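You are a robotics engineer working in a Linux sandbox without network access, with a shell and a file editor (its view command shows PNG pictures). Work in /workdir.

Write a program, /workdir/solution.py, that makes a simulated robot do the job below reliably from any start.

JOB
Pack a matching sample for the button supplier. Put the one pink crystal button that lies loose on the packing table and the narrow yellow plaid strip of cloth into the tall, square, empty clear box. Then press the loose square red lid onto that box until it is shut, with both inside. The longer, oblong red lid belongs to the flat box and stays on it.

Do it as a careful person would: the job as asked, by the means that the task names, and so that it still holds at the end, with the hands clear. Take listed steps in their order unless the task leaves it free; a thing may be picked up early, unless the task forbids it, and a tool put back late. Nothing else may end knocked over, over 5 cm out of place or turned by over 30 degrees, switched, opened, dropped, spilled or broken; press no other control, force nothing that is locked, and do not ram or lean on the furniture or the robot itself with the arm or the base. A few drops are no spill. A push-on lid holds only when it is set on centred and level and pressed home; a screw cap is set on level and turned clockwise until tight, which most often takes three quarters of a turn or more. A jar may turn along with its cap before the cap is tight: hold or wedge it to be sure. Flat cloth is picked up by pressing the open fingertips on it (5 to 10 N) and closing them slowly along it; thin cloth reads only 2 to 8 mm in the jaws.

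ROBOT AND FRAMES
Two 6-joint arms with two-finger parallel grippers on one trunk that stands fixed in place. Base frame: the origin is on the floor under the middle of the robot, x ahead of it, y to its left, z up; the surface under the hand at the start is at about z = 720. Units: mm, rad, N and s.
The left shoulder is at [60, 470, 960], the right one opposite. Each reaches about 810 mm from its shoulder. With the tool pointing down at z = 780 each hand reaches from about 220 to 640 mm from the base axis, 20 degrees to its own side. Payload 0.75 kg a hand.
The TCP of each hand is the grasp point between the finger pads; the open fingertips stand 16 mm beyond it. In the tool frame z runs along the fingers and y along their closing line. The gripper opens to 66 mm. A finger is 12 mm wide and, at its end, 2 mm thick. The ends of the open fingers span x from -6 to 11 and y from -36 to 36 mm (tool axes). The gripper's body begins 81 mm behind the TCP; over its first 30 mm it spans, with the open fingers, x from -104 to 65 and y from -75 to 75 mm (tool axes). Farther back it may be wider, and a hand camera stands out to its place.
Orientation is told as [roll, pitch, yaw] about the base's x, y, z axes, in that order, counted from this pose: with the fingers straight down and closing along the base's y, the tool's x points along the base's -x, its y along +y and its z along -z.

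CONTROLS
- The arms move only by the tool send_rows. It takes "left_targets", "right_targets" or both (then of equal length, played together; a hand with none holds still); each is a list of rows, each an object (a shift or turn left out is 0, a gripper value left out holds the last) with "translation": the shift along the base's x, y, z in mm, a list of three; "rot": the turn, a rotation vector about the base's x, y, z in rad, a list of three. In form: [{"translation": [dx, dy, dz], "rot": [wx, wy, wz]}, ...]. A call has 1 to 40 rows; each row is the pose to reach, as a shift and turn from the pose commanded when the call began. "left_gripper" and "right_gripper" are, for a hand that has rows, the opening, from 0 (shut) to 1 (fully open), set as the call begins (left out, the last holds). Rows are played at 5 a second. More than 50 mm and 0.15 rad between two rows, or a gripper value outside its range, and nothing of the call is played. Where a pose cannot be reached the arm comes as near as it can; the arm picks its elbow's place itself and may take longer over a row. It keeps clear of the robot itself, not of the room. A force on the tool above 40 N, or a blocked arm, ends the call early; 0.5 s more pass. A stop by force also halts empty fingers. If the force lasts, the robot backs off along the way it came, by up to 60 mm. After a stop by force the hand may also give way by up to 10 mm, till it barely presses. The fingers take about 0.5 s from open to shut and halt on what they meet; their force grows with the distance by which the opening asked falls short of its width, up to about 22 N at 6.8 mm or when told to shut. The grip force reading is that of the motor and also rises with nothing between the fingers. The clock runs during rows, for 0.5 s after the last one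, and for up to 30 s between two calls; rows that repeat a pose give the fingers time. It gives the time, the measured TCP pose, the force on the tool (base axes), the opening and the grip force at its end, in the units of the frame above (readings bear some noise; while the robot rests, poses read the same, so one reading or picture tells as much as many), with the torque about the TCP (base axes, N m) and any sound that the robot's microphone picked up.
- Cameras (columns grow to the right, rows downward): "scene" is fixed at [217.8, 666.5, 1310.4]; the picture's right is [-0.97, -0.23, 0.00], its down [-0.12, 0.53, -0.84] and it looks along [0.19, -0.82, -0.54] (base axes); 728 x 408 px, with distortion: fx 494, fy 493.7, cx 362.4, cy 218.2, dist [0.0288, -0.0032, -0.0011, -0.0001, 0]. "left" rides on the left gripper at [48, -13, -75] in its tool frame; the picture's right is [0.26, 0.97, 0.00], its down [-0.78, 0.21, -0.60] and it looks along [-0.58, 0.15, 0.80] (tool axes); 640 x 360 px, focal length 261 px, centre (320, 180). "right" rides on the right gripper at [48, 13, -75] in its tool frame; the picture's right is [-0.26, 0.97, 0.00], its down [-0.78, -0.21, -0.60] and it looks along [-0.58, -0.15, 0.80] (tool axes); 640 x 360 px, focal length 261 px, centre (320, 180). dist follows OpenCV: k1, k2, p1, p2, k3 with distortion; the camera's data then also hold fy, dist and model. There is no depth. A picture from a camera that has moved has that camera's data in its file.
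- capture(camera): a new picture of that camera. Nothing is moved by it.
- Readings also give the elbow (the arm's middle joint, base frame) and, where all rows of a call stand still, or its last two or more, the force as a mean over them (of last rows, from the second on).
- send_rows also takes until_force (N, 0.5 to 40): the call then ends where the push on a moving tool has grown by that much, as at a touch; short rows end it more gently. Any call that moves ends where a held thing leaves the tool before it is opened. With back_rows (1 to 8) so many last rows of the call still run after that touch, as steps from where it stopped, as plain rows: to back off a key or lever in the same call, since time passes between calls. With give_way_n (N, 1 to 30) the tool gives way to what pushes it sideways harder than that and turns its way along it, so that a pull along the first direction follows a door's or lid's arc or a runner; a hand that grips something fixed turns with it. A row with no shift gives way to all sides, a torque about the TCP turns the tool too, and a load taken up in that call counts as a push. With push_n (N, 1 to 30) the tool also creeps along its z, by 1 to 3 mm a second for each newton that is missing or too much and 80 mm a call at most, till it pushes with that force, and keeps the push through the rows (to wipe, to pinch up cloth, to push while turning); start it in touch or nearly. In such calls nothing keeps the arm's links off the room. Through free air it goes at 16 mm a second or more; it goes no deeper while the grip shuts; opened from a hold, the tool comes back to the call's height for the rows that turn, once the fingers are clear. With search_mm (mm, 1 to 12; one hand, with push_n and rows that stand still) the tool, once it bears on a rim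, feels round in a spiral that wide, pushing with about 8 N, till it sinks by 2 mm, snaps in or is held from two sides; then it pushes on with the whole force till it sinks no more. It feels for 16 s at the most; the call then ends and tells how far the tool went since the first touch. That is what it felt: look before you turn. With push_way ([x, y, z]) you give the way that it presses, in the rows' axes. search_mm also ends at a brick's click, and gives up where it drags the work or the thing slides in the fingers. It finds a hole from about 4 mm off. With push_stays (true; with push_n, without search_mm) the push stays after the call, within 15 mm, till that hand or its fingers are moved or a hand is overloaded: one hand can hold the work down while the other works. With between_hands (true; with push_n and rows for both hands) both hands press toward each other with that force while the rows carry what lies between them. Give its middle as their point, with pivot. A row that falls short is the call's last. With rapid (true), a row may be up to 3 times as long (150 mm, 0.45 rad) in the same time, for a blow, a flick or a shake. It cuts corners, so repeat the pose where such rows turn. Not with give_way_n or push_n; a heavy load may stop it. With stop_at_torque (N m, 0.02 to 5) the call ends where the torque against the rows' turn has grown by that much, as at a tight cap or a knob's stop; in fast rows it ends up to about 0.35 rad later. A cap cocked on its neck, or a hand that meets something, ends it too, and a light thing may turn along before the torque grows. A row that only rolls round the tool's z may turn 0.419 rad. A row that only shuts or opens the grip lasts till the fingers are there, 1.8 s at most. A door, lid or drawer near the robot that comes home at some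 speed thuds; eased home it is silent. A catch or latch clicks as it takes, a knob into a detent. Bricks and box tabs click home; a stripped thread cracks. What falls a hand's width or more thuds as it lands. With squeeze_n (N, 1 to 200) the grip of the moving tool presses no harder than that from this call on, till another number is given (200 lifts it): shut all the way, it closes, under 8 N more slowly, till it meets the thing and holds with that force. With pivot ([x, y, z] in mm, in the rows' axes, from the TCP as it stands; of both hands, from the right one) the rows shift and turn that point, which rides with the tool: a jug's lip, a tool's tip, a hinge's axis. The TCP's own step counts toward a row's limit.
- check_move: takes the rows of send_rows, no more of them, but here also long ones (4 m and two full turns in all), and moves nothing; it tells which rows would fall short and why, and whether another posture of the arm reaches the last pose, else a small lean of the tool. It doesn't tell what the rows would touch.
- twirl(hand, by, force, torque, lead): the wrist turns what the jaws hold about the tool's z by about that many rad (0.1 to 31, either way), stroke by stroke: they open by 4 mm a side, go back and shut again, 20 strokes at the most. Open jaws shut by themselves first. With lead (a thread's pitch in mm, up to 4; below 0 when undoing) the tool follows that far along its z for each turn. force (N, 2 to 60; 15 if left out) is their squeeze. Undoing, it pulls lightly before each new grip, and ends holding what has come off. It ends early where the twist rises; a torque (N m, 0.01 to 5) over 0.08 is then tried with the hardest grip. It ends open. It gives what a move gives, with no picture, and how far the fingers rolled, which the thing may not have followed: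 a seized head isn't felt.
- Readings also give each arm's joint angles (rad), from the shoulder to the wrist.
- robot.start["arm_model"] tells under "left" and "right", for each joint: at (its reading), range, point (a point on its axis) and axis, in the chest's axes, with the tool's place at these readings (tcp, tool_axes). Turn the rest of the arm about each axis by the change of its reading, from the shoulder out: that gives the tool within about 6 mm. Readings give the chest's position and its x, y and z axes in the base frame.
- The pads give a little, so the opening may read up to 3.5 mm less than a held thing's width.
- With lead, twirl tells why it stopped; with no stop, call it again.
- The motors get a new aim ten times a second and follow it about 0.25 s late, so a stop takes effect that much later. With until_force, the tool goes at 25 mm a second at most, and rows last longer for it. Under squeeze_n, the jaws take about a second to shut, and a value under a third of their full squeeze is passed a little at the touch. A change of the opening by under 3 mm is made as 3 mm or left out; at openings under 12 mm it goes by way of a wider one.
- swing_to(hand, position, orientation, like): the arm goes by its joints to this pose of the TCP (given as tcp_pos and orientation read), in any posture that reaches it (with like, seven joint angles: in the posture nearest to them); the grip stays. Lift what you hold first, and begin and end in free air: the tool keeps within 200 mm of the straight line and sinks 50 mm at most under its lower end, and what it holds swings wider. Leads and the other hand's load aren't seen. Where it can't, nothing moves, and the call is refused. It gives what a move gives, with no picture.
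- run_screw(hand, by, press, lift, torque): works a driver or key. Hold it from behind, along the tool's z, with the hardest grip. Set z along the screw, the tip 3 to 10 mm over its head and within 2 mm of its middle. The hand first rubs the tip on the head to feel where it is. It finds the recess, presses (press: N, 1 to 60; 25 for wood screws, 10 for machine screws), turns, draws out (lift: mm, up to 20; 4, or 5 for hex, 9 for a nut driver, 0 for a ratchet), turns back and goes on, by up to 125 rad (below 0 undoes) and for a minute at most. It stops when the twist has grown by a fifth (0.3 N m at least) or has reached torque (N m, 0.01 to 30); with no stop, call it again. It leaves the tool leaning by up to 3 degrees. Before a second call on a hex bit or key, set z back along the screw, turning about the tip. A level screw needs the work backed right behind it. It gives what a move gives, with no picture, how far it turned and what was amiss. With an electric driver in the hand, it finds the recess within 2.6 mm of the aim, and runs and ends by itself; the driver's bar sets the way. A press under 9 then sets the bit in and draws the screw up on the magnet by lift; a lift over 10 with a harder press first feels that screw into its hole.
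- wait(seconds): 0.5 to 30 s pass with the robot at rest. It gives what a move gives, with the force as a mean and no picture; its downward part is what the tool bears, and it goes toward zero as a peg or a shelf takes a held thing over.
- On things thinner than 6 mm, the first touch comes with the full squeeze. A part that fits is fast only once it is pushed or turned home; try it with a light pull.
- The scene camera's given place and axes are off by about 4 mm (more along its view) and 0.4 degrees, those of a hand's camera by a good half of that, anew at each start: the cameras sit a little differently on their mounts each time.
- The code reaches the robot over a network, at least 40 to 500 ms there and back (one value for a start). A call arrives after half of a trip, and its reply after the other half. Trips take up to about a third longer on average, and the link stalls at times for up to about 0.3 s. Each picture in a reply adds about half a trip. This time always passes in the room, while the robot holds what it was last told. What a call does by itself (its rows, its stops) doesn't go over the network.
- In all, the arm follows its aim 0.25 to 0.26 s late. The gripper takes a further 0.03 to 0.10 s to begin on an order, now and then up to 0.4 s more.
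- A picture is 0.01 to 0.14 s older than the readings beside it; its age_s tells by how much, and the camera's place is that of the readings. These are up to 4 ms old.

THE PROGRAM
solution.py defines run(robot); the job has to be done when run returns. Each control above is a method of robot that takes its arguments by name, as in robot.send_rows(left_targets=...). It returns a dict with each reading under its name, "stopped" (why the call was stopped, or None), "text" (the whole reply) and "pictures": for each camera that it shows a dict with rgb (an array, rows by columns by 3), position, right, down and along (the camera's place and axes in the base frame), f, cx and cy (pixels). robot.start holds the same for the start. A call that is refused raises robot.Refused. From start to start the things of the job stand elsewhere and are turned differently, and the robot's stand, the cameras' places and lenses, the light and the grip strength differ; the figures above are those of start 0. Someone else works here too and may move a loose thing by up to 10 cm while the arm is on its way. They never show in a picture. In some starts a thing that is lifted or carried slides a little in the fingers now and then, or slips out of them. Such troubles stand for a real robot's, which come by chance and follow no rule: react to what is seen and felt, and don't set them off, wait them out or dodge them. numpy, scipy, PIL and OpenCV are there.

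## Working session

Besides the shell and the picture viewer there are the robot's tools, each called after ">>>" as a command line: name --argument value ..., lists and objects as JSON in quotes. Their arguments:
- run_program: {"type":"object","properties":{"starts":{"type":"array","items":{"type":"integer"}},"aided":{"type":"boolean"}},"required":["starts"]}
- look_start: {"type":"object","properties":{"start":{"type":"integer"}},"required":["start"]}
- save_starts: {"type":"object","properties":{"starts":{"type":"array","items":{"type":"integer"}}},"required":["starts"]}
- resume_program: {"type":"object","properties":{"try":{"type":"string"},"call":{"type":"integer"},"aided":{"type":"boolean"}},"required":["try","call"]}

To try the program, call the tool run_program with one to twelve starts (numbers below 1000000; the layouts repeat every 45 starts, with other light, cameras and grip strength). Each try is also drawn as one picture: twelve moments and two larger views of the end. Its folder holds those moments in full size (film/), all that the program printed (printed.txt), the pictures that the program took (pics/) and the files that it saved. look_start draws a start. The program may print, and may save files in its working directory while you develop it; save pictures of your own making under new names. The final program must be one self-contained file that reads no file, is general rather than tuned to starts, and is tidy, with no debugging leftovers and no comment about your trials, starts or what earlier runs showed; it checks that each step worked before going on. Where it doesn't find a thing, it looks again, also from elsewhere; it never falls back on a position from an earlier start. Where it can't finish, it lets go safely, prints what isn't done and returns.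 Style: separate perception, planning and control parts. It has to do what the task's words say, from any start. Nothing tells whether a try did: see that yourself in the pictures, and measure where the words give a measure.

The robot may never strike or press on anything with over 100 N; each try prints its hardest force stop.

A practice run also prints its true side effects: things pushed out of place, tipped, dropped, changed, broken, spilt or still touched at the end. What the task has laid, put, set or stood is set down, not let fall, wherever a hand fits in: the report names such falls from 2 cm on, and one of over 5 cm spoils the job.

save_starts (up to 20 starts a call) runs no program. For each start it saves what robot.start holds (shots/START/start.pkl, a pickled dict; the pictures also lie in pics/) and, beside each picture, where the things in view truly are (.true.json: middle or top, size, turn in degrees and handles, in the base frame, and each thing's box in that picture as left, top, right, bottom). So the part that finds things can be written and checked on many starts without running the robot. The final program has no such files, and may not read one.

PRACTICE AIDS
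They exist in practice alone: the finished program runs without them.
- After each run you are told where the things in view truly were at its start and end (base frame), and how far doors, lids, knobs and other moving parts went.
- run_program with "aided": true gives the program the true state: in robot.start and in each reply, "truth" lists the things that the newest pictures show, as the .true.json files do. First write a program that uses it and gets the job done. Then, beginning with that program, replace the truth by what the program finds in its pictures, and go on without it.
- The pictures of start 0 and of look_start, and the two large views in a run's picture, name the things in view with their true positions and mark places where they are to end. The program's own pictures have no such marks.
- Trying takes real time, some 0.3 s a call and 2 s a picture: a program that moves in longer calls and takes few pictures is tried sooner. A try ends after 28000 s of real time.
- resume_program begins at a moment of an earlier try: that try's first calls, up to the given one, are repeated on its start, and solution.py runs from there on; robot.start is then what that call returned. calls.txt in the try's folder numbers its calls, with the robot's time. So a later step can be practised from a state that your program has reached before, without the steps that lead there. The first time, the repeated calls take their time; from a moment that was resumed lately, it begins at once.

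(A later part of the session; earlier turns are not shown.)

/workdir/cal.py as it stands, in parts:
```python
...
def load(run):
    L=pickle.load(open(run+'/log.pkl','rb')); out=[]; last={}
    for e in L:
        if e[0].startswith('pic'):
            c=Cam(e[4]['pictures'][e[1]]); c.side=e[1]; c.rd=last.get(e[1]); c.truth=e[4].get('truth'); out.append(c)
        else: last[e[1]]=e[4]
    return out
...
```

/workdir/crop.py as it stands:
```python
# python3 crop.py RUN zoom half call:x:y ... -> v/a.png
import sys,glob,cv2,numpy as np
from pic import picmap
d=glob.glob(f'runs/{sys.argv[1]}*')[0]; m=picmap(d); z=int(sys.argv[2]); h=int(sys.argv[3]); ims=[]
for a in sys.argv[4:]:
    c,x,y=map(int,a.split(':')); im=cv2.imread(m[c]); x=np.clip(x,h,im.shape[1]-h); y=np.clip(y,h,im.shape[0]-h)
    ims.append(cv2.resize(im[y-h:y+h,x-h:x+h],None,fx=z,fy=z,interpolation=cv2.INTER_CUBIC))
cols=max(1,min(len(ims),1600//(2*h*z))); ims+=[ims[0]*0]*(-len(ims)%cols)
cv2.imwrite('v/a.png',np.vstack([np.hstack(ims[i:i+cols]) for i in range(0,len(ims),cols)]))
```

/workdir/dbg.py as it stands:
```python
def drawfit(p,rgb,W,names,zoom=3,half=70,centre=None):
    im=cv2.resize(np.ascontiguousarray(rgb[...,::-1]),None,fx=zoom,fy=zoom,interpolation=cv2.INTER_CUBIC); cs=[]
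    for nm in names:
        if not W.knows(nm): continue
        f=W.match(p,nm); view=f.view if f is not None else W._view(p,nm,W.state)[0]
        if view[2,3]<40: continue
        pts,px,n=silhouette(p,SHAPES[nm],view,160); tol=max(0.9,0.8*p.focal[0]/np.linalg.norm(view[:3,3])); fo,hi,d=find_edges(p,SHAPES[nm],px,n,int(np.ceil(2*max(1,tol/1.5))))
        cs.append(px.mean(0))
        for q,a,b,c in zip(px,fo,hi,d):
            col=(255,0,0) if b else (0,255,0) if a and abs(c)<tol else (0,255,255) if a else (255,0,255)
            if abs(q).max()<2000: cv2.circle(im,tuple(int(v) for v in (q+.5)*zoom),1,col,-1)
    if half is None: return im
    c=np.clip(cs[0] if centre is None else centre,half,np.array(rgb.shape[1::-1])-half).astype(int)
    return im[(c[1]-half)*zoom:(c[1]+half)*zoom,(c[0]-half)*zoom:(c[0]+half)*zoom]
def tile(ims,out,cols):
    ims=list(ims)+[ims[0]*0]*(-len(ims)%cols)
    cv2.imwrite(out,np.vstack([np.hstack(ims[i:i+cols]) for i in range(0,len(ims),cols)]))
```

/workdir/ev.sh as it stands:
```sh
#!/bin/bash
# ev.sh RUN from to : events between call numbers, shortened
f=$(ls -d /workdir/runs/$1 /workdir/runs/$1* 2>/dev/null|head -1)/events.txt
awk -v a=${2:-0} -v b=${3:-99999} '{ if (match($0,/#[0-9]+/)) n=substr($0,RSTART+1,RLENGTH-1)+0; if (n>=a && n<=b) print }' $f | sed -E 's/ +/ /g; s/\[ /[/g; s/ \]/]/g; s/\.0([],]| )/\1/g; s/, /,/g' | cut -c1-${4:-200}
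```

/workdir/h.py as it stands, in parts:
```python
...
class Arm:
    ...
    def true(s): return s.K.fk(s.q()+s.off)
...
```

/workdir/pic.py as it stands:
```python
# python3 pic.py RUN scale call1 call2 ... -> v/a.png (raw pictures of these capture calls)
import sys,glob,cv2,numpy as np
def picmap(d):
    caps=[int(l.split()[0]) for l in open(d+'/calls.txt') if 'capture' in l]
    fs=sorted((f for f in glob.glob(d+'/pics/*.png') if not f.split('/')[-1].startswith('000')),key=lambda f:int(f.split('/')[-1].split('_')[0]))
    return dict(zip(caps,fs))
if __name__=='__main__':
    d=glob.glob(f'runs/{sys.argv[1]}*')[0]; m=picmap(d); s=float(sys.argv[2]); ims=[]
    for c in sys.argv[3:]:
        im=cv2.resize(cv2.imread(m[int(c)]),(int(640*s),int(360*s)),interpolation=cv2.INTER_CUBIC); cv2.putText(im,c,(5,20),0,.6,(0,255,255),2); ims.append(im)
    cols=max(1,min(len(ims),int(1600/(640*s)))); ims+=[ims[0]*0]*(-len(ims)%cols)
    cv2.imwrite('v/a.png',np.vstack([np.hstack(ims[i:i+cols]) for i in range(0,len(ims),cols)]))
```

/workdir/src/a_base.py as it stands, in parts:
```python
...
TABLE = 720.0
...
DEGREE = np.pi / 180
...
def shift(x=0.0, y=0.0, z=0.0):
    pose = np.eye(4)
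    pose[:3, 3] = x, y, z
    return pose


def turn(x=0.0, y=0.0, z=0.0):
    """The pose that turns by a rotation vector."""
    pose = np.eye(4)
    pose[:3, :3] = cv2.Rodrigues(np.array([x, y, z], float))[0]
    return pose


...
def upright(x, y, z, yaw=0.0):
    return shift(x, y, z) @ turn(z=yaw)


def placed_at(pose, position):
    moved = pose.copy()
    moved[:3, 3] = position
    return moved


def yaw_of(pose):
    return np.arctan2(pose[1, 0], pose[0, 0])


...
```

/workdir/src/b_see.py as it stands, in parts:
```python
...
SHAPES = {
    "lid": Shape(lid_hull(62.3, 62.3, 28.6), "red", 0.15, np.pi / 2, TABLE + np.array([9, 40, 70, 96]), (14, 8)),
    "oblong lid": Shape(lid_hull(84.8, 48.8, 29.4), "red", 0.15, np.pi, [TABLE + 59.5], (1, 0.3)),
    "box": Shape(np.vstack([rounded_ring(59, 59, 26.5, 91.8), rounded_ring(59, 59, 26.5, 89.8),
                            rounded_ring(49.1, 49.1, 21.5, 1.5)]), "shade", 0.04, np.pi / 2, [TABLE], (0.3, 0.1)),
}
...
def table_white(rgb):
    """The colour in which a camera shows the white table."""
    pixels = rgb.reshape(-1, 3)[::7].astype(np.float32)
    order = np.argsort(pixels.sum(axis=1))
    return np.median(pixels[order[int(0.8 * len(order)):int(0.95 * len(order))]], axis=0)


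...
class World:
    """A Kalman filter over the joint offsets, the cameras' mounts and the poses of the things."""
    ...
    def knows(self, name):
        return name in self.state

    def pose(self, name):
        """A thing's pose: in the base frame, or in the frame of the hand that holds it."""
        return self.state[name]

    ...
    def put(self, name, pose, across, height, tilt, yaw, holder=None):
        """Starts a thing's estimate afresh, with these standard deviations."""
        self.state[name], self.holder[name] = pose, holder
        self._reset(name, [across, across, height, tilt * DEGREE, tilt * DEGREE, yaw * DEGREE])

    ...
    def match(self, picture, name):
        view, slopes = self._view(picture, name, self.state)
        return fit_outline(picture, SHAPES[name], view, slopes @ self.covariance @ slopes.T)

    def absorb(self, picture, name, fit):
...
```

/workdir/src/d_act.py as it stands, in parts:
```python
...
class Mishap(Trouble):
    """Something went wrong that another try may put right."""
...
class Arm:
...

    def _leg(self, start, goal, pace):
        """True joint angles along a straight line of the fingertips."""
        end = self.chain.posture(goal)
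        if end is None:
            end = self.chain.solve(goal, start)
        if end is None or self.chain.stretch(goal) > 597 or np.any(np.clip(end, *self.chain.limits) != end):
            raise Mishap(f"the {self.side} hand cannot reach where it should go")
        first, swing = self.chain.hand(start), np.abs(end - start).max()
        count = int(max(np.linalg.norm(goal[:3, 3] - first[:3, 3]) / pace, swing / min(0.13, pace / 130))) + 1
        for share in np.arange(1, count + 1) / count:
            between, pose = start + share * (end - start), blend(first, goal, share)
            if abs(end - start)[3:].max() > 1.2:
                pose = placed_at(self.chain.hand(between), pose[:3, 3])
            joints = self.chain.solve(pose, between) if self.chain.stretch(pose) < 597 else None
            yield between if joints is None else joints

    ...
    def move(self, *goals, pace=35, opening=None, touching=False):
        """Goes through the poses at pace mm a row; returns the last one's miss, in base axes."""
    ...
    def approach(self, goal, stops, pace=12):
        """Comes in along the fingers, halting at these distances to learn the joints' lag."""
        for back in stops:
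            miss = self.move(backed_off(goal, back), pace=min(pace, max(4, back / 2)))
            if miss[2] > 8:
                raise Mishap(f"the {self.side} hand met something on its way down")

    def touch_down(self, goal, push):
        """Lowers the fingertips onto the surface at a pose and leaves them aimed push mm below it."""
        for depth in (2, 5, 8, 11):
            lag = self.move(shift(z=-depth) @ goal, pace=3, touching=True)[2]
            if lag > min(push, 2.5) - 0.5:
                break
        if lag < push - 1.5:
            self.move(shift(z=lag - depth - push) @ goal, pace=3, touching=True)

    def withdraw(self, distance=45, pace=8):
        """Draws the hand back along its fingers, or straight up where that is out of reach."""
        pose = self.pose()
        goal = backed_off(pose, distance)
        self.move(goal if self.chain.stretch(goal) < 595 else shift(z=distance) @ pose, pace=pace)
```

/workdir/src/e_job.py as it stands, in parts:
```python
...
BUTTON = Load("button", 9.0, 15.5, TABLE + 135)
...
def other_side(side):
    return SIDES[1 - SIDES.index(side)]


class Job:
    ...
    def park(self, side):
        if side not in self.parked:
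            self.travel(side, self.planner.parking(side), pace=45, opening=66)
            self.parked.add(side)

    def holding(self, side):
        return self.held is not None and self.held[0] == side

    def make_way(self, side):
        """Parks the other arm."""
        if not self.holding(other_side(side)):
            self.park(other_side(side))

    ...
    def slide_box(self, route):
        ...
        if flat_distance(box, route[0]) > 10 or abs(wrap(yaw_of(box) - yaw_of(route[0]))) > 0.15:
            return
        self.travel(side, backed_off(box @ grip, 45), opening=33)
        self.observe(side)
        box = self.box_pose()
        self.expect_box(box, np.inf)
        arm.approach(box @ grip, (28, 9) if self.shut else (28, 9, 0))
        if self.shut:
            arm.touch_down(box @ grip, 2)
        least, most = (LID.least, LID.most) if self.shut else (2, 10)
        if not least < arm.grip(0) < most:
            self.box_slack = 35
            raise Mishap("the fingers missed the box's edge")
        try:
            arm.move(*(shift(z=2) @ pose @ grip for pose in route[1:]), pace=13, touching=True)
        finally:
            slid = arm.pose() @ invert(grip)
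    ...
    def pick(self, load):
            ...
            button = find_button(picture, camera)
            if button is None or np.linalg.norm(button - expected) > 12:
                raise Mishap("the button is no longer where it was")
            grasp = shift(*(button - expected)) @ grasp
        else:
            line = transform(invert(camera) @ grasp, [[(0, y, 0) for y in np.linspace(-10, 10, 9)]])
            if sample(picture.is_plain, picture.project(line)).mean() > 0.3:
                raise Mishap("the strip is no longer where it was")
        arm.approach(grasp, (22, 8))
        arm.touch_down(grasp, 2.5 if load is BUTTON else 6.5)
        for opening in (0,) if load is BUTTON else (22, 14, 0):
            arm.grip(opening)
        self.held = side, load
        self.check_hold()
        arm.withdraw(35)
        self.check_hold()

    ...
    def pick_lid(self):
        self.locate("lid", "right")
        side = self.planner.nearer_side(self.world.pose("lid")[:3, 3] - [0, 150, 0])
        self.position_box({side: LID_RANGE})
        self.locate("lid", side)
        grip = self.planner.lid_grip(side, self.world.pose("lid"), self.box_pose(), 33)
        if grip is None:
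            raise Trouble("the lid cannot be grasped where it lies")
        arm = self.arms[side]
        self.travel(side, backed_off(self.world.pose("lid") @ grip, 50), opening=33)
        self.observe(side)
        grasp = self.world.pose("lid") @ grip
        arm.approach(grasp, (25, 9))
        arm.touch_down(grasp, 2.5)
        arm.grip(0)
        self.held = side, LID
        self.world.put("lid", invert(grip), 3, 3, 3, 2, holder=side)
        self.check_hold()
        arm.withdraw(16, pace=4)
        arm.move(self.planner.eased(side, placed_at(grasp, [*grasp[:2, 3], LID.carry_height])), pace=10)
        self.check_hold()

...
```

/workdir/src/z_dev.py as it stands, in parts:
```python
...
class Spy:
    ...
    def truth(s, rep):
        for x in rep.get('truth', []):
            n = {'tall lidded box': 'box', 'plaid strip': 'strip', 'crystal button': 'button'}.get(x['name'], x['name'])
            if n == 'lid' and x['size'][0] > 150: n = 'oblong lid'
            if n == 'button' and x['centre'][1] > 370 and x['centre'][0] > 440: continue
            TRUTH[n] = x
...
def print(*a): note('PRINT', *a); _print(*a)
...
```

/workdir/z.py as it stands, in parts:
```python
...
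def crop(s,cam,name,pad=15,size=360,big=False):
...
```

View /workdir/v/a.png

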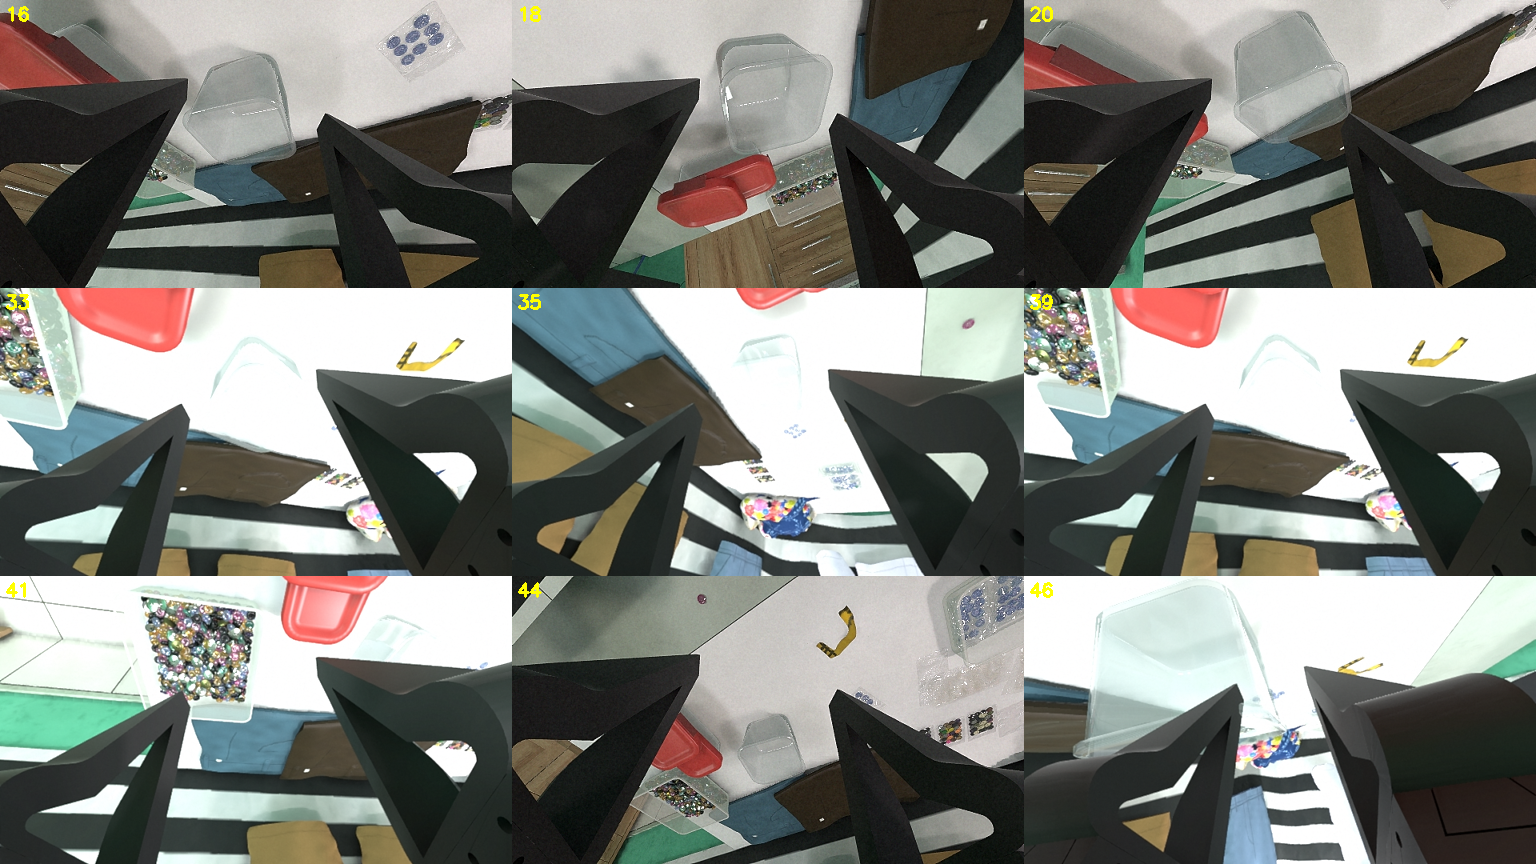

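```bash
cd /workdir; ./ev.sh 021_start1 0 34 260| grep -E "^ see|find|sight"; python3 - <<'EOF'
import pickle,numpy as np
exec(open('src/a_base.py').read()); exec(open('src/b_see.py').read())
for s in range(50):
    st=pickle.load(open(f'shots/{s}/start.pkl','rb'))
    print(s,*[f"{c[0]}:{int(table_white(d['rgb']).mean())}/{(d['rgb'].min(2)>=253).mean():.2f}" for c,d in st['pictures'].items()],end=' | ' if s%3<2 else '\n')
EOF
```

```text
 find lid scene True lid:0.98/0.78/1 lid:0.94/0.74/3 lid:0.98/0.78/2 lid:0.90/0.71/11 lid:0.98/0.77/11 lid:0.98/0.78/1 [395.1 -79.2 792.8]
 find oblong lid scene True obl:0.88/0.47/1 obl:0.88/0.47/1 obl:0.88/0.47/1 [424.4 -69. 779.5]
 find box scene True box:0.81/0.81/2 box:0.82/0.82/2 box:0.83/0.83/6 box:0.35/0.20/0 box:0.82/0.82/6 box:0.83/0.83/6 [440.5 94.3 720.]
 sight button scene [214.1 150.3 722.6] [213,145,723]
 sight strip scene [423. 299.1 721.] [426,297,721]
 see #5 right lid:1.00/0.82/3 obl:0.52/0.27/1 box:0.95/0.78/2 box[437.4 93.8 720.] y51 t0 T[440,90,766] y141 t0 lid[394.8 -77.6 786.4] y0 t7.2 T[397,-80,791] y-90 t7
 see #7 right lid:0.99/0.81/5 obl:0.69/0.38/6 box:0.90/0.28/11 box[442.5 98.7 719.9] y51 t0 T[440,90,766] y141 t0 lid[400. -73.1 785.4] y0 t7.6 T[397,-80,791] y-90 t7
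 see #9 right lid:0.99/0.79/4 obl:0.53/0.19/1 box:0.83/0.73/6 box[438.9 97.1 719.9] y51 t0 T[440,90,766] y141 t0 lid[394.9 -74.1 787.2] y-0 t7 T[397,-80,791] y-90 t7
 find oblong lid right False obl:0.60/0.21/0 obl:0.59/0.21/0 
 see #11 right lid:0.91/0.72/2 obl:0.46/0.17/1 box:0.83/0.48/0 box[438.5 95.2 719.9] y51 t0 T[440,90,766] y141 t0 lid[394.3 -76. 787.5] y-0 t7 T[397,-80,791] y-90 t7
 find oblong lid right False obl:0.47/0.26/0 obl:0.48/0.27/1 
 see #13 right lid:0.99/0.81/2 obl:0.55/0.29/2 box:0.93/0.93/3 box[437.4 94.4 719.9] y50 t0 T[440,90,766] y141 t0 lid[392.7 -76.5 788.3] y-1 t6.7 T[397,-80,791] y-90 t7
 find oblong lid right False obl:0.65/0.33/0 
 see #16 left lid:0.67/0.17/2 obl:0.99/0.52/10 box:0.24/0.24/2
 find box left False box:0.49/0.49/3 box:0.54/0.54/4 box:0.49/0.26/0 box:0.31/0.17/0 box:0.31/0.17/1 
 see #18 left lid:0.57/0.25/2 obl:0.64/0.22/5 box:0.68/0.68/12 box[439.5 91.9 719.8] y50 t0 T[440,90,766] y141 t0
 see #20 left lid:0.97/0.62/34 obl:0.94/0.41/6 box:0.14/0.14/11
 see #22 left lid:- obl:0.96/0.33/4 box:0.27/0.27/7
 see #24 left lid:- obl:0.81/0.21/20 box:0.62/0.62/15 box[438.2 92. 719.8] y50 t0 T[440,90,766] y141 t0
 see #26 left lid:0.59/0.12/2 obl:0.87/0.33/14 box:0.07/0.07/2
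 see #28 left lid:0.44/0.19/8 obl:0.86/0.52/14 box:0.48/0.24/2
 sight button left [206. 156.1 722.6] [213,145,723]
 see #30 left lid:- obl:0.12/0.02/8 box:-
 sight strip left [407.9 293.1 721.] [426,297,721]
 see #32 left lid:0.36/0.18/1 obl:0.83/0.49/2 box:0.39/0.23/1
 sight button left [205.7 154.9 722.6] [213,145,723]
 see #34 left lid:- obl:- box:-
0 s:168/0.00 r:189/0.00 l:160/0.00 | 1 s:200/0.00 r:205/0.00 l:232/0.00 | 2 s:188/0.00 r:204/0.00 l:220/0.00
3 s:162/0.00 r:180/0.00 l:212/0.00 | 4 s:199/0.00 r:173/0.00 l:197/0.00 | 5 s:201/0.00 r:229/0.01 l:193/0.00
6 s:162/0.00 r:167/0.00 l:143/0.00 | 7 s:204/0.00 r:163/0.00 l:153/0.00 | 8 s:175/0.00 r:199/0.00 l:183/0.00
9 s:197/0.00 r:174/0.00 l:180/0.00 | 10 s:212/0.00 r:172/0.00 l:174/0.00 | 11 s:184/0.00 r:255/0.31 l:203/0.00
12 s:162/0.00 r:163/0.00 l:184/0.00 | 13 s:178/0.00 r:224/0.00 l:223/0.00 | 14 s:207/0.00 r:204/0.00 l:189/0.00
15 s:229/0.00 r:204/0.00 l:222/0.00 | 16 s:187/0.00 r:168/0.00 l:171/0.00 | 17 s:149/0.00 r:180/0.00 l:186/0.00
18 s:167/0.00 r:186/0.00 l:169/0.00 | 19 s:165/0.00 r:155/0.00 l:192/0.00 | 20 s:198/0.00 r:181/0.00 l:223/0.00
21 s:177/0.00 r:169/0.00 l:220/0.00 | 22 s:194/0.00 r:178/0.00 l:201/0.00 | 23 s:199/0.00 r:177/0.00 l:191/0.00
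24 s:186/0.00 r:201/0.00 l:204/0.00 | 25 s:173/0.00 r:159/0.00 l:186/0.00 | 26 s:189/0.00 r:183/0.00 l:189/0.00
27 s:226/0.00 r:188/0.00 l:230/0.00 | 28 s:151/0.00 r:163/0.00 l:189/0.00 | 29 s:208/0.00 r:241/0.10 l:219/0.00
30 s:196/0.00 r:196/0.00 l:190/0.00 | 31 s:206/0.00 r:204/0.00 l:157/0.00 | 32 s:164/0.00 r:158/0.00 l:158/0.00
33 s:200/0.00 r:159/0.00 l:201/0.00 | 34 s:177/0.00 r:206/0.00 l:214/0.00 | 35 s:201/0.00 r:178/0.00 l:206/0.00
36 s:189/0.00 r:189/0.00 l:184/0.00 | 37 s:241/0.00 r:199/0.00 l:248/0.01 | 38 s:208/0.00 r:208/0.00 l:216/0.00
39 s:155/0.00 r:159/0.00 l:189/0.00 | 40 s:194/0.00 r:167/0.00 l:160/0.00 | 41 s:154/0.00 r:172/0.00 l:164/0.00
42 s:231/0.00 r:213/0.00 l:211/0.00 | 43 s:247/0.03 r:208/0.00 l:208/0.00 | 44 s:165/0.00 r:176/0.00 l:183/0.00
45 s:169/0.00 r:177/0.00 l:188/0.00 | 46 s:190/0.00 r:193/0.00 l:189/0.00 | 47 s:182/0.00 r:204/0.00 l:184/0.00
48 s:227/0.00 r:228/0.00 l:238/0.00 | 49 s:181/0.00 r:199/0.00 l:205/0.00 | 
```

```bash
cd /workdir; python3 pic.py 021_start1 0.8 5 9 16 18 20 22 24 26 28
```

```text
(no output)
```

View /workdir/v/a.png

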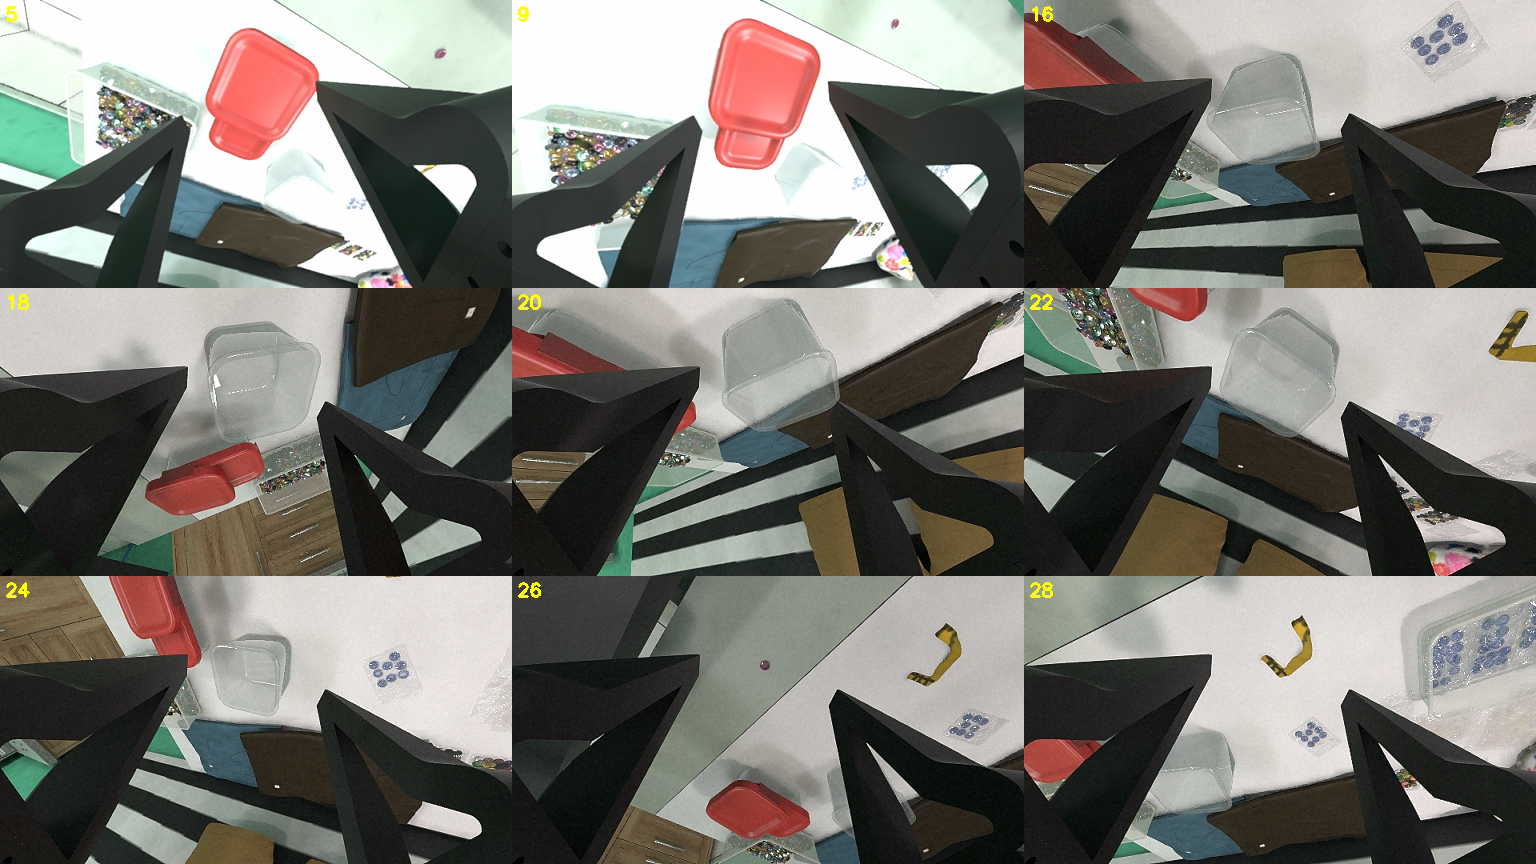

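```bash
cd /workdir; sed -i "s#glob.glob(f'runs/{sys.argv\[1\]}\*')\[0\]#sorted(glob.glob(f'runs/{sys.argv[1]}*'))[0]#" pic.py crop.py rp.py; ./ev.sh 021_start37 28 175 170 | grep -v "^ see" | awk 'NR>0' | grep -vE "^ find" | head -150
```

```text
 sight strip left [475.6 242.1 721.] [478,245,721]
== pack #28 t=55.8 button
 mv #29 l [450. 251.7 908.9] miss [-3.5 -0.9 -3.2] op 66 F [-16.2,7.1,-2.9] str 482 
 sight button left [511.3 239.1 722.6] [507,239,723]
== pick #30 t=57.5 button
== position_box #30 t=57.5 {'left': 560.0}
== slide_box #30 t=57.5
 mv #31 l [493.6 121. 942.] miss [1.4 -1.1 -4.8] op 66 F [-19.7,16.4,-5.6] str 567 
 mv #33 l [580.4 140.5 836.6] miss [4. -3.6 1.6] op 33 F [3.2,-3.7,5.6] str 524 
 mv #35 l [586.7 136.9 821.6] miss [-0. 0.7 0.1] op 33 F [2.8,-2.1,5.1] str 529 
 mv #36 l [594.4 132.5 804.8] miss [-1.8 0.5 -1.6] op 33 F [-18.2,11.5,1.6] str 537 
 mv #37 l [598.1 130.4 796.9] miss [2.7 -2.1 2.3] op 33 F [-19.2,11.7,2.4] str 541 
 grip l 0 -> 6.6
 mv #39 l [372.4 52.7 798.9] miss [-0.8 5.6 2.7] op 6.4 F [9.4,-12.8,-8.5] str 435 touch
 grip l 24 -> 24.4
 mv #41 l [352.9 68.7 841.7] miss [1.6 4. 2.8] op 24.4 F [8.1,-11.9,-7.2] str 415 
 mv #42 l [299. 53.5 951.9] miss [-6.1 8.9 -0.2] op 65.9 F [-9.1,16.9,-2.9] str 528 
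 mv #44 l [253.4 16.2 1027.] miss [-3.2 -1.7 -1.2] op 65.9 F [-8.9,21.7,-10.1] str 572 
 mv #46 l [511.3 239.1 765.] miss [3. -7.4 -2.6] op 31.9 F [2.7,-2.2,3.9] str 511 
 mv #48 l [510.3 239. 742.] miss [-2.3 1.1 0.5] op 31.9 F [-7,2.7,4.5] str 510 
 mv #49 l [510.3 239. 728.] miss [0.7 1.9 1.5] op 31.9 F [-16.3,6.9,5.1] str 510 
 mv #50 l [510.3 239. 718.] miss [0.6 0.6 3.] op 32.5 F [-18.9,10.7,11.7] str 511 touch
 grip l 0 -> 12.6
 mv #52 l [511. 240. 756.] miss [-1.2 -0.4 -1.3] op 12.5 F [12.8,-7.4,-7.8] str 510 
== deposit #52 t=96.7
 mv #53 r [279.8 -227.1 946.8] miss [-1.2 3.6 -10.2] op 66 F [0.9,-0.3,7.2] str 275 
 mv #55 r [297.5 -31.9 956.8] miss [-5.6 -2.1 2.3] op 66 F [-7.5,-17.6,-4.7] str 547 
 mv #57 r [279.9 -227. 946.4] miss [7.2 10.4 10.7] op 66 F [10,7.3,0.6] str 275 
 mv #59 l [339.7 14.8 855.] miss [3.3 -0.4 -0.3] op 12.5 F [-12.9,20.6,-0.9] str 547 
 mv #61 l [339.7 14.8 821.] miss [-2.3 0.8 0.9] op 12.5 F [2.6,-3.1,5.3] str 541 
 mv #62 l [339.7 14.8 784.] miss [-0.7 3.2 -3.5] op 12.5 F [-9.6,15.4,3.7] str 537 
 mv #63 l [339.7 14.8 748.] miss [2.8 -3. 1.9] op 12.5 F [2.1,-2.7,4.4] str 536 
 mv #64 l [339.7 14.8 734.] miss [-0.6 0.4 0.1] op 12.5 F [2.3,-1.6,5.5] str 536 
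 grip l 26 -> 25.4
 mv #66 l [339.7 14.8 855.] miss [-1.5 -3.2 0.1] op 25.4 F [-0.7,1.6,-7.9] str 547 
 mv #67 r [280.3 -226.4 945.6] miss [0.8 -1.2 1.4] op 66 F [10.7,6.9,-0.2] str 275 
 mv #69 r [290. -400. 1000.] miss [-3.7 0.5 -4.3] op 66 F [-9.4,-2.1,-5.7] str 355 
 mv #70 l [294.4 57.7 906.5] miss [5.5 6.9 2.7] op 65.5 F [10.7,-17.5,0] str 506 
 sight button left [337.4 13.9 722.6] [336,15,727]
== pack #71 t=134.5 strip
 mv #72 l [415. 257.1 907.6] miss [0.5 -1.7 5.7] op 65.5 F [14.1,-9.8,-0.6] str 450 
 sight strip left [470.9 241.5 721.] [474,246,721]
== pick #73 t=137.2 strip
== position_box #73 t=137.2 {'left': 560.0}
 mv #74 l [487.9 247.5 765.] miss [-6.7 -1.4 -5.1] op 29.5 F [1.3,-1.4,5.4] str 486 
 mv #76 l [487.9 247.5 742.] miss [-1. -1.9 -2.3] op 29.5 F [-13.8,5.8,5.5] str 486 
 mv #77 l [487.9 247.5 728.] miss [0.8 -0.1 -1.7] op 29.5 F [-13.8,5.8,5.6] str 486 
 mv #78 l [487.9 247.5 718.] miss [0.6 -0.8 4.5] op 29.5 F [-2.5,1.1,9.1] str 486 touch
 mv #79 l [487.9 247.5 716.] miss [1. -1. 6.5] op 29.8 F [-7.3,3,13.2] str 487 touch
 grip l 22 -> 20.0
 grip l 14 -> 12.8
 grip l 0 -> 1.7
 mv #83 l [491.2 247.3 757.4] miss [-1. -0.2 -2.3] op 1.7 F [5.7,-3.9,-8.6] str 486 
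== deposit #83 t=152.8
 mv #84 r [280.9 -225.4 945.6] miss [-0.7 4.4 -1.6] op 66 F [1.1,-0.6,6.2] str 276 
 mv #86 l [340.3 15.7 895.] miss [3.3 1.2 4.3] op 1.7 F [-11.8,20.5,-3.7] str 556 
 mv #88 l [340.3 15.7 821.] miss [-0.3 -1. -0.9] op 1.7 F [3.2,-3.2,4.9] str 541 
 mv #89 l [340.3 15.7 791.] miss [-0.3 1.5 -0.5] op 1.7 F [1.9,-4.1,4.6] str 537 
 mv #90 l [340.3 15.7 755.] miss [-0.7 -1. 0.6] op 1.7 F [-9.9,16.5,5] str 535 
 mv #91 l [340.3 15.7 741.] miss [-0.1 1.9 -2.3] op 1.7 F [-1.9,2,4.8] str 535 
 grip l 34 -> 33.7
 mv #93 l [340.3 15.7 855.] miss [0.4 -2.9 0.5] op 33.7 F [0,1.3,-8.2] str 547 
 mv #94 r [281. -225.5 945.5] miss [2.1 0.2 3.9] op 66 F [9.6,6.8,1] str 276 
 mv #96 r [290. -400. 1000.] miss [-7. 3.1 -6.5] op 66 F [-8.1,-2,-6.1] str 355 
 mv #97 l [295.1 58.6 906.5] miss [3.6 4.6 2.9] op 65.8 F [11.7,-17.7,-1.5] str 506 
 sight strip left [333.9 13.1 721.] [334,18,730]
== close_box #98 t=183.9
== pick_lid #98 t=183.9
 mv #99 l [290. 400. 1000.] miss [3.7 -2.6 8.4] op 65.8 F [10.5,-4.6,2.2] str 355 
 mv #100 r [392.4 -161.8 984.2] miss [-5.1 1.3 -6.9] op 66 F [-11.9,-12.8,-5.1] str 518 
== position_box #101 t=189.3 {'right': 565.0}
== slide_box #101 t=189.3
 mv #102 r [290. -400. 1000.] miss [2.3 -0.4 12.8] op 66 F [10.3,4.7,2.9] str 355 
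 mv #103 l [301.8 61.6 952.3] miss [-0.7 8.3 -8.2] op 65.8 F [-9.3,17.5,-3.6] str 523 
 mv #105 l [256.7 23.7 1027.] miss [-1.3 -5.1 -4.3] op 65.8 F [-6.1,17.9,-6.8] str 567 
 mv #107 l [300. 47.7 839.] miss [0.8 -4.7 2.] op 32.8 F [0.7,-2.2,6.1] str 492 
 mv #109 l [299.8 47.5 822.] miss [0.3 0.1 1.4] op 32.8 F [1.2,-4,6.1] str 489 
 mv #110 l [299.8 47.5 803.] miss [-0.1 0.1 -0.8] op 32.8 F [1.5,-2.5,5.4] str 486 
 mv #111 l [299.8 47.5 794.] miss [1.2 0.4 0.2] op 32.8 F [-6.4,10.2,3.5] str 485 
 grip l 0 -> 5.8
 mv #113 l [292.4 32.6 796.] miss [1.5 0.6 2.7] op 5.3 F [-7.5,16.3,4.4] str 495 touch
 grip l 24 -> 24.4
 mv #115 l [293.5 32.2 844.] miss [-2.1 -1.1 -2.3] op 24.4 F [-1.1,0.3,-7.3] str 502 
 mv #116 l [297.7 49.6 952.4] miss [3.7 8.6 0.1] op 66 F [-1,0.3,-8.2] str 531 
 mv #118 l [251.3 13.1 1027.1] miss [-5. -3.5 0.2] op 66 F [-8.5,22.9,-9.3] str 574 
 mv #120 l [290. 400. 1000.] miss [1.8 -2.2 9.7] op 66 F [10.6,-5.2,5] str 355 
 mv #122 l [292.8 61. 989.1] miss [3.2 7.7 -12.6] op 66 F [-8.5,15.1,-4.7] str 535 
 mv #124 l [426.8 16.5 959.9] miss [-0. -7.3 -6.] op 66 F [-15.5,19.6,-4] str 569 
 mv #126 l [366.8 112.2 1030.2] miss [-1.9 4.4 4.4] op 66 F [15.6,-18.1,5.6] str 556 
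 mv #128 l [290. 400. 1000.] miss [2.2 -0.9 8.7] op 66 F [10.8,-4.7,4.7] str 355 
 mv #129 r [363.8 -168.5 1033.5] miss [2.6 -0.3 -15.6] op 66 F [-10.6,-11,-6.6] str 521 
 mv #131 r [290. -400. 1000.] miss [2.3 1. 6.7] op 66 F [9.5,4.2,4.8] str 355 
 mv #132 l [355.8 267.5 1030.2] miss [1.2 2. -6.6] op 66 F [-11.4,8.8,-7.2] str 463 
 mv #134 l [231.1 129.9 1030.2] miss [0.2 3.7 0.2] op 66 F [-5.8,13.8,-7.4] str 481 
 mv #136 l [290. 400. 1000.] miss [0.7 -3.2 6.9] op 66 F [9.4,-4.9,3.9] str 355 
 mv #137 r [392.4 -162.5 984.2] miss [-7.3 -1.2 -12.8] op 66 F [-11.9,-12.3,-4.3] str 518 
 mv #139 r [441.3 -77.9 846.1] miss [-2. 4.2 -5.1] op 33 F [-8.6,-11.2,0.9] str 539 
 mv #141 r [444.2 -77.1 821.3] miss [-0.3 -0.2 2.2] op 33 F [-5.7,-6.4,2.4] str 538 
 mv #142 r [446. -76.7 805.4] miss [2.6 -2.4 -1.7] op 33 F [-6.7,-5.6,3.7] str 537 
 mv #143 r [447.1 -76.5 794.5] miss [0.9 1. 2.8] op 33 F [-1.9,-1.2,5.2] str 537 touch
 grip r 0 -> 10.8
 mv #145 r [446. -74.2 811.9] miss [0.2 -0.4 -0.4] op 10.8 F [6.8,7,-7.8] str 536 
 mv #146 r [447.1 -76.5 870.] miss [2.6 2.1 0.6] op 10.8 F [-0.5,-0.5,-8.7] str 549 
== set_lid_on #146 t=272.1
 mv #147 l [276.7 243.7 943.6] miss [1.9 -5.7 -8.3] op 66 F [1.9,1.7,6.8] str 264 
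 mv #149 l [295.1 50.3 952.] miss [2.2 9.3 3.] op 66 F [-9.4,15.5,-5.6] str 529 
 mv #151 l [248.6 13.8 1026.6] miss [-0.9 -3.3 -1.5] op 66 F [-8.9,23.3,-9.7] str 572 
 mv #153 l [290. 400. 1000.] miss [-0.2 -0.2 8.1] op 66 F [10.1,-4.4,5.5] str 355 
 mv #155 l [293. 60.7 988.7] miss [-1.5 5. -11.5] op 66 F [-9.8,17.3,-5.9] str 535 
PRINT Trying again: the left hand was stopped: out of reach.
== recover #157 t=294.8
== close_box #157 t=294.8
== set_lid_on #157 t=294.8
 mv #158 l [276.5 243.3 943.5] miss [12.4 -9.9 2.8] op 66 F [11.4,-6.7,-0.5] str 264 
 mv #160 l [295. 50.2 951.5] miss [-0.7 13.5 0.6] op 66 F [-8.1,16.8,-5.1] str 529 
 mv #162 l [248.5 13.8 1026.1] miss [-3.8 -1. 3.1] op 66 F [-8.7,23.5,-10.4] str 572 
 mv #164 l [290. 400. 1000.] miss [7.3 -1. 7.2] op 66 F [10.5,-4.7,5.1] str 355 
 mv #166 l [292.9 60.7 988.2] miss [-3.6 5.2 -6.2] op 66 F [-8.1,14.2,-4.3] str 535 
PRINT Trying again: the left hand was stopped: out of reach.
== recover #168 t=317.3
== close_box #168 t=317.3
== set_lid_on #168 t=317.3
 mv #169 l [276.4 242.9 943.2] miss [11.8 -7.3 0.8] op 66 F [11.6,-6.9,0.1] str 264 
 mv #171 l [294.9 50.1 951.2] miss [-0.4 17.2 -0.2] op 66 F [-8,16.6,-4.8] str 529 
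 mv #173 l [248.5 13.6 1025.8] miss [-5.4 -3.1 -0.6] op 66 F [-8.3,23.7,-10] str 572 
 mv #175 l [290. 400. 1000.] miss [7.9 2.4 6.4] op 66 F [11.5,-4.6,5.3] str 355 
```

```bash
cd /workdir; ls runs/021_start37/pics | sed -n 7,12p; cat runs/021_start37/pics/006_right.json | tr -d ' \n' | head -c 900; echo; ./ev.sh 021_start0 28 175 190 | grep -B12 -A14 "held thing" | head -60; cat t5.py | head -40
```

```text
003_scene.json
003_scene.png
006_right.json
006_right.png
008_right.json
008_right.png
{"position":[348.5,-184.6,1053.2],"right":[-0.4417,0.8972,-0.0061],"down":[0.7323,0.3644,0.5753],"along":[0.5184,0.2497,-0.8179],"f":260.6,"cx":320.0,"cy":180.0,"age_s":0.038}
 find box right True box:0.41/0.38/1 box:0.81/0.46/3 box:0.43/0.39/2 box:0.31/0.21/2 box:0.47/0.17/6 box:0.81/0.46/3 [343.1 31. 720.]
 mv #55 r [290. -400. 1000.] miss [2.9 2.9 10.1] op 66.1 F [12,4.1,4] str 355 
 mv #56 l [262.5 176.5 765.] miss [-8. 10.2 -6.4] op 31.8 F [2.5,-1.6,7.1] str 363 
 see #57 left lid:- box:0.67/0.10/4
 mv #58 l [264.1 175.2 742.] miss [-1.7 1.4 -1.4] op 31.8 F [-6.8,9.9,5.7] str 364 
 mv #59 l [264.1 175.2 728.] miss [2.9 -0.8 0.8] op 31.8 F [-4.6,7.1,6.4] str 365 
 mv #60 l [264.1 175.2 718.] miss [2.2 -2.6 3.1] op 31.8 F [2.3,1.4,15.4] str 365 touch
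 grip l 0 -> 12.2
 mv #62 l [265.3 172.3 756.3] miss [-1. 0.5 0.7] op 12.2 F [4.1,-6.5,-11] str 365 
== deposit #62 t=126.8
 mv #63 r [282.6 -210.2 945.8] miss [0.3 1.2 -10.2] op 66.1 F [1.9,-1,6.7] str 284 
 see #64 right lid:0.13/0.03/13 box:0.76/0.76/9 lid:0.23/0.07/5 box[355.7 19.6 720.] y48 t0 T[343,11,766] y140 t0
 !! thud stopped in row 14 (left hand): the held thing left the tool; the commanded pose is now the measured one
PRINT Trying again: the left hand was stopped: stopped in row 14 (left hand): the held thing left the tool; the commanded pose is now the measured one.
== recover #65 t=134.3
 grip l 26 -> 25.9
== pack #66 t=136.3 button
 mv #67 r [290. -400. 1000.] miss [-3.9 0.7 7.4] op 66.1 F [-0.8,-0.3,-10.1] str 355 
 mv #68 l [297.4 76.1 909.9] miss [2.8 -0.4 0.7] op 66.1 F [11.3,-16.5,-0.8] str 494 
 see #69 left lid:0.49/0.28/1 box:0.46/0.43/29
 sight button left None [204,153,723]
 mv #70 l [252.8 36.5 984.6] miss [-3.4 -3.8 0.8] op 66.1 F [-9,19.8,-6.8] str 535 
 see #71 left lid:0.49/0.27/1 box:0.44/0.44/4
 sight button left [656.4 -253.7 722.6] [204,153,723]
== pick #71 t=143.5 button
== position_box #71 t=143.5 {'right': 560.0}
== slide_box #71 t=143.5
 mv #72 l [308.1 61.6 955.7] miss [2.7 4.1 -1.7] op 66.1 F [1.5,-4.3,5.2] str 528 
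import pickle,sys,time,json
exec(open('src/a_base.py').read()); exec(open('src/b_see.py').read())
from geo import thing,truth0
np.set_printoptions(suppress=True,precision=2,linewidth=200)
run=sys.argv[1]; s=int(run.split('start')[1]); st=pickle.load(open(f'shots/{s}/start.pkl','rb')); L=pickle.load(open(f'runs/{run}/log.pkl','rb'))
ch={k:Kinematics(st,k) for k in SIDES}; jq=lambda r:{k:np.array(r[k+'_joint angles'])[Kinematics.JOINTS] for k in SIDES}
W=World(st,ch,jq(st)); white={c:table_white(st['pictures'][c]['rgb']) for c in W.CAMERAS}; print(white)
tr=truth0(run); last=st; n=0; stride=int(sys.argv[2])
for e in L:
    if not e[0].startswith('pic'): last=e[4]; continue
    n+=1
    if e[1]!='scene' and n%stride: continue
    p=Picture(e[1],e[4]['pictures'][e[1]],jq(last),white[e[1]]); W.begin(p); t0=time.time()
    if e[1]=='scene':
        for nm,h,dev in (('lid',791,(15,8,7,6)),('oblong lid',779.5,(15,1,.3,6)),('box',720,(15,.3,.1,6))):
            r=sweep(p,W.camera(p),SHAPES[nm],h,WORK_AREA); print(nm,[(round(float(a),2),b[:2,3].round(),round(yaw_of(b)/DEGREE)) for a,b in r[:3]],time.time()-t0); W.put(nm,r[0][1],*dev)
    o=[]
    for nm in SHAPES:
        f=W.match(p,nm); ok=W.track(p,nm); o.append('--' if f is None else f'{"+" if ok else "!"}{f.support:.2f}/{f.coverage:.2f}/{f.surprise:.0f}')
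    print(e[1][0],*o,W.offsets(e[1])/DEGREE if e[1]!='scene' else '',W.pose('box')[:2,3].round(1),W.pose('lid')[:3,3].round(1),'%.2f'%(time.time()-t0))
print(thing(tr,'tall lidded box'),yaw_of(W.pose('box'))/DEGREE,to_twist(W.pose('lid'))[3:]/DEGREE,W.pose('oblong lid')[:3,3])
for k in SIDES: print(W.state[k][:3,3]+FINGERTIP[:3,3], np.sqrt(np.diag(W.covariance)[W._span(k)][:3]))
```

```bash
cd /workdir; python3 - <<'EOF'
import json,glob
f=glob.glob('shots/13/pics/*scene*.true.json')[0]
t=json.load(open(f)); t=t if isinstance(t,list) else t[list(t)[0]] if not isinstance(t,list) and 0 else t
print(type(t), (list(t) if isinstance(t,dict) else ''))
for x in (t if isinstance(t,list) else t.get('things',[])):
    if x['name'] in('lid','tall lidded box'): print(x)
EOF
grep -n "def thing" -A8 geo.py; grep -n "def truth0" -A8 geo.py
```

```text
<class 'dict'> ['time_s', 'things']
{'name': 'tall lidded box', 'centre': [440.0, 90.0, 766.0], 'size': [117.0, 117.0, 93.0], 'yaw': 15.0, 'tilt': 0, 'foot_top_z': [720.0, 813.0], 'box': [361, 278, 449, 366]}
{'name': 'lid', 'centre': [397.0, -130.0, 791.0], 'size': [125.0, 125.0, 17.0], 'yaw': -90.0, 'tilt': 7, 'foot_top_z': [774.0, 808.0], 'box': [216, 244, 306, 327]}
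{'name': 'lid', 'centre': [440.0, -120.0, 779.0], 'size': [170.0, 98.0, 17.0], 'yaw': 0.0, 'tilt': 0, 'foot_top_z': [771.0, 788.0], 'box': [227, 316, 298, 374]}
66:def thing(tr,name,big=False):
67-    for x in tr:
68-        if x['name']==name and (name!='lid' or (x['size'][0]>150)==big): return x
69-def truth0(run):
70-    import json,re
71-    s=int(re.search(r'start(\d+)',run).group(1))%45
72-    tr=json.load(open(f'/workdir/shots/{s}/pics/000_scene.true.json'))['things']
73-    l=thing(tr,'lid')['centre']
74-    if thing(tr,'lid',True) is None: tr.append(dict(name='lid',size=[170,98,17],centre=[l[0]+43,l[1]+10,779.]))
69:def truth0(run):
70-    import json,re
71-    s=int(re.search(r'start(\d+)',run).group(1))%45
72-    tr=json.load(open(f'/workdir/shots/{s}/pics/000_scene.true.json'))['things']
73-    l=thing(tr,'lid')['centre']
74-    if thing(tr,'lid',True) is None: tr.append(dict(name='lid',size=[170,98,17],centre=[l[0]+43,l[1]+10,779.]))
75-    return tr
```

```bash
cd /workdir
python3 - <<'EOF'
s=open('src/d_act.py').read()
a=s.index("    def touch_down(self, goal, push):"); b=s.index("    def withdraw(")
s=s[:a]+'''    def touch_down(self, goal, force):
        """Lowers the fingertips step by step until they press on a surface near a pose."""
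        free, height, push = np.clip(self.upward_force(), 3, 8), 9.0, 0.0
        while push < force:
            height -= 3 if push < 2 else 1.5
            if height < -22:
                raise Mishap(f"the {self.side} hand found nothing to touch")
            self.move(shift(z=height) @ goal, pace=4, touching=True)
            push = self.upward_force() - free

'''+s[b:]
s=s.replace('''    def _leg(self''','''    def upward_force(self):
        return self.link.reading[self.side + "_force"][2]

    def _leg(self''')
open('src/d_act.py','w').write(s)
s=open('src/e_job.py').read()
s=s.replace("pace=45, opening=66)","pace=25 if self.holding(side) else 45,\n                        opening=None if self.holding(side) else 66)")
s=s.replace('''        if not self.holding(other_side(side)):
            self.park(other_side(side))''','''        self.park(other_side(side))''')
s=s.replace("arm.touch_down(box @ grip, 2)","arm.touch_down(box @ grip, 3)").replace("arm.touch_down(grasp, 2.5 if load is BUTTON else 6.5)","arm.touch_down(grasp, 3 if load is BUTTON else 7)").replace("arm.touch_down(grasp, 2.5)","arm.touch_down(grasp, 3)").replace("arm.approach(grasp, (22, 8))","arm.approach(grasp, (24, 10))")
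open('src/e_job.py','w').write(s)
EOF
cat > src/z_cheat.py <<'EOF'


# ---- truth-seeded world (development only)
FRESH = set(); _truth = Spy.truth
def _fresh(s, rep):
    old = dict(TRUTH); TRUTH.clear(); _truth(s, rep); FRESH.clear(); FRESH.update(TRUTH)
    for k, v in old.items(): TRUTH.setdefault(k, v)
Spy.truth = _fresh
def true_pose(w, n):
    t = TRUTH[n]; c = list(t['centre']); yaw = t['yaw'] * DEGREE; step = SHAPES[n].symmetry
    yaw = yaw + step * round(((yaw_of(w.pose(n)) if w.knows(n) else 0) - yaw) / step)
    if n == 'box': c[2] = TABLE
    if n == 'oblong lid': c[2] = 779.5
    p = upright(*c, yaw)
    if n == 'lid' and 5 < t['tilt'] < 9 and 785 < c[2] < 795: p = placed_at(turn(1.2 * DEGREE, -6.5 * DEGREE) @ p, c)
    return p
_begin = World.begin
def begin(w, p):
    _begin(w, p)
    for n in SHAPES:
        if n in FRESH and not w.holder.get(n): w.put(n, true_pose(w, n), 0.6, 0.6, 0.4, 0.6)
World.begin = begin
def track(w, p, n):
    fit = w.match(p, n) if w.knows(n) else None
    if fit is not None and fit.support > 0.85 and fit.coverage > 0.3 and fit.surprise < 30: w.absorb(p, n, fit); return True
    return w.knows(n) and n in FRESH
World.track = track
World.find = lambda w, p, n: n in FRESH
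World.candidates = lambda w, p, n: [true_pose(w, n)] if n in TRUTH else []
_fb = find_button
def find_button(p, c):
    r = _fb(p, c)
    if 'button' not in FRESH: return None
    t = np.array([*TRUTH['button']['centre'][:2], TABLE + 2.6]); return r if r is not None and np.linalg.norm(r - t) < 10 else t
_cal = Job.calibrate
def calibrate(j, side, name):
    if side == 'left': _cal(j, side, 'lid')
    _cal(j, side, name)
Job.calibrate = calibrate
EOF
cat > build.sh <<'EOF'
#!/bin/bash
cd /workdir; cat src/a_base.py src/b_see.py src/c_plan.py src/d_act.py src/e_job.py > solution.py
[ -n "$1" ] && cat src/z_dev.py >> solution.py
[ "$1" = cheat ] && cat src/z_cheat.py >> solution.py
python3 -c "import ast;ast.parse(open('solution.py').read())"; wc -l solution.py
EOF
sed -i "s/if n == 'button' and x\['centre'\]\[1\] > 370 and x\['centre'\]\[0\] > 440: continue/if n == 'button' and x['centre'][1] > 370 and x['centre'][0] > 440 or n == 'lid' and x['centre'][1] > 350: continue/" src/z_dev.py; ./build.sh cheat
```

```text
1685 solution.py
```

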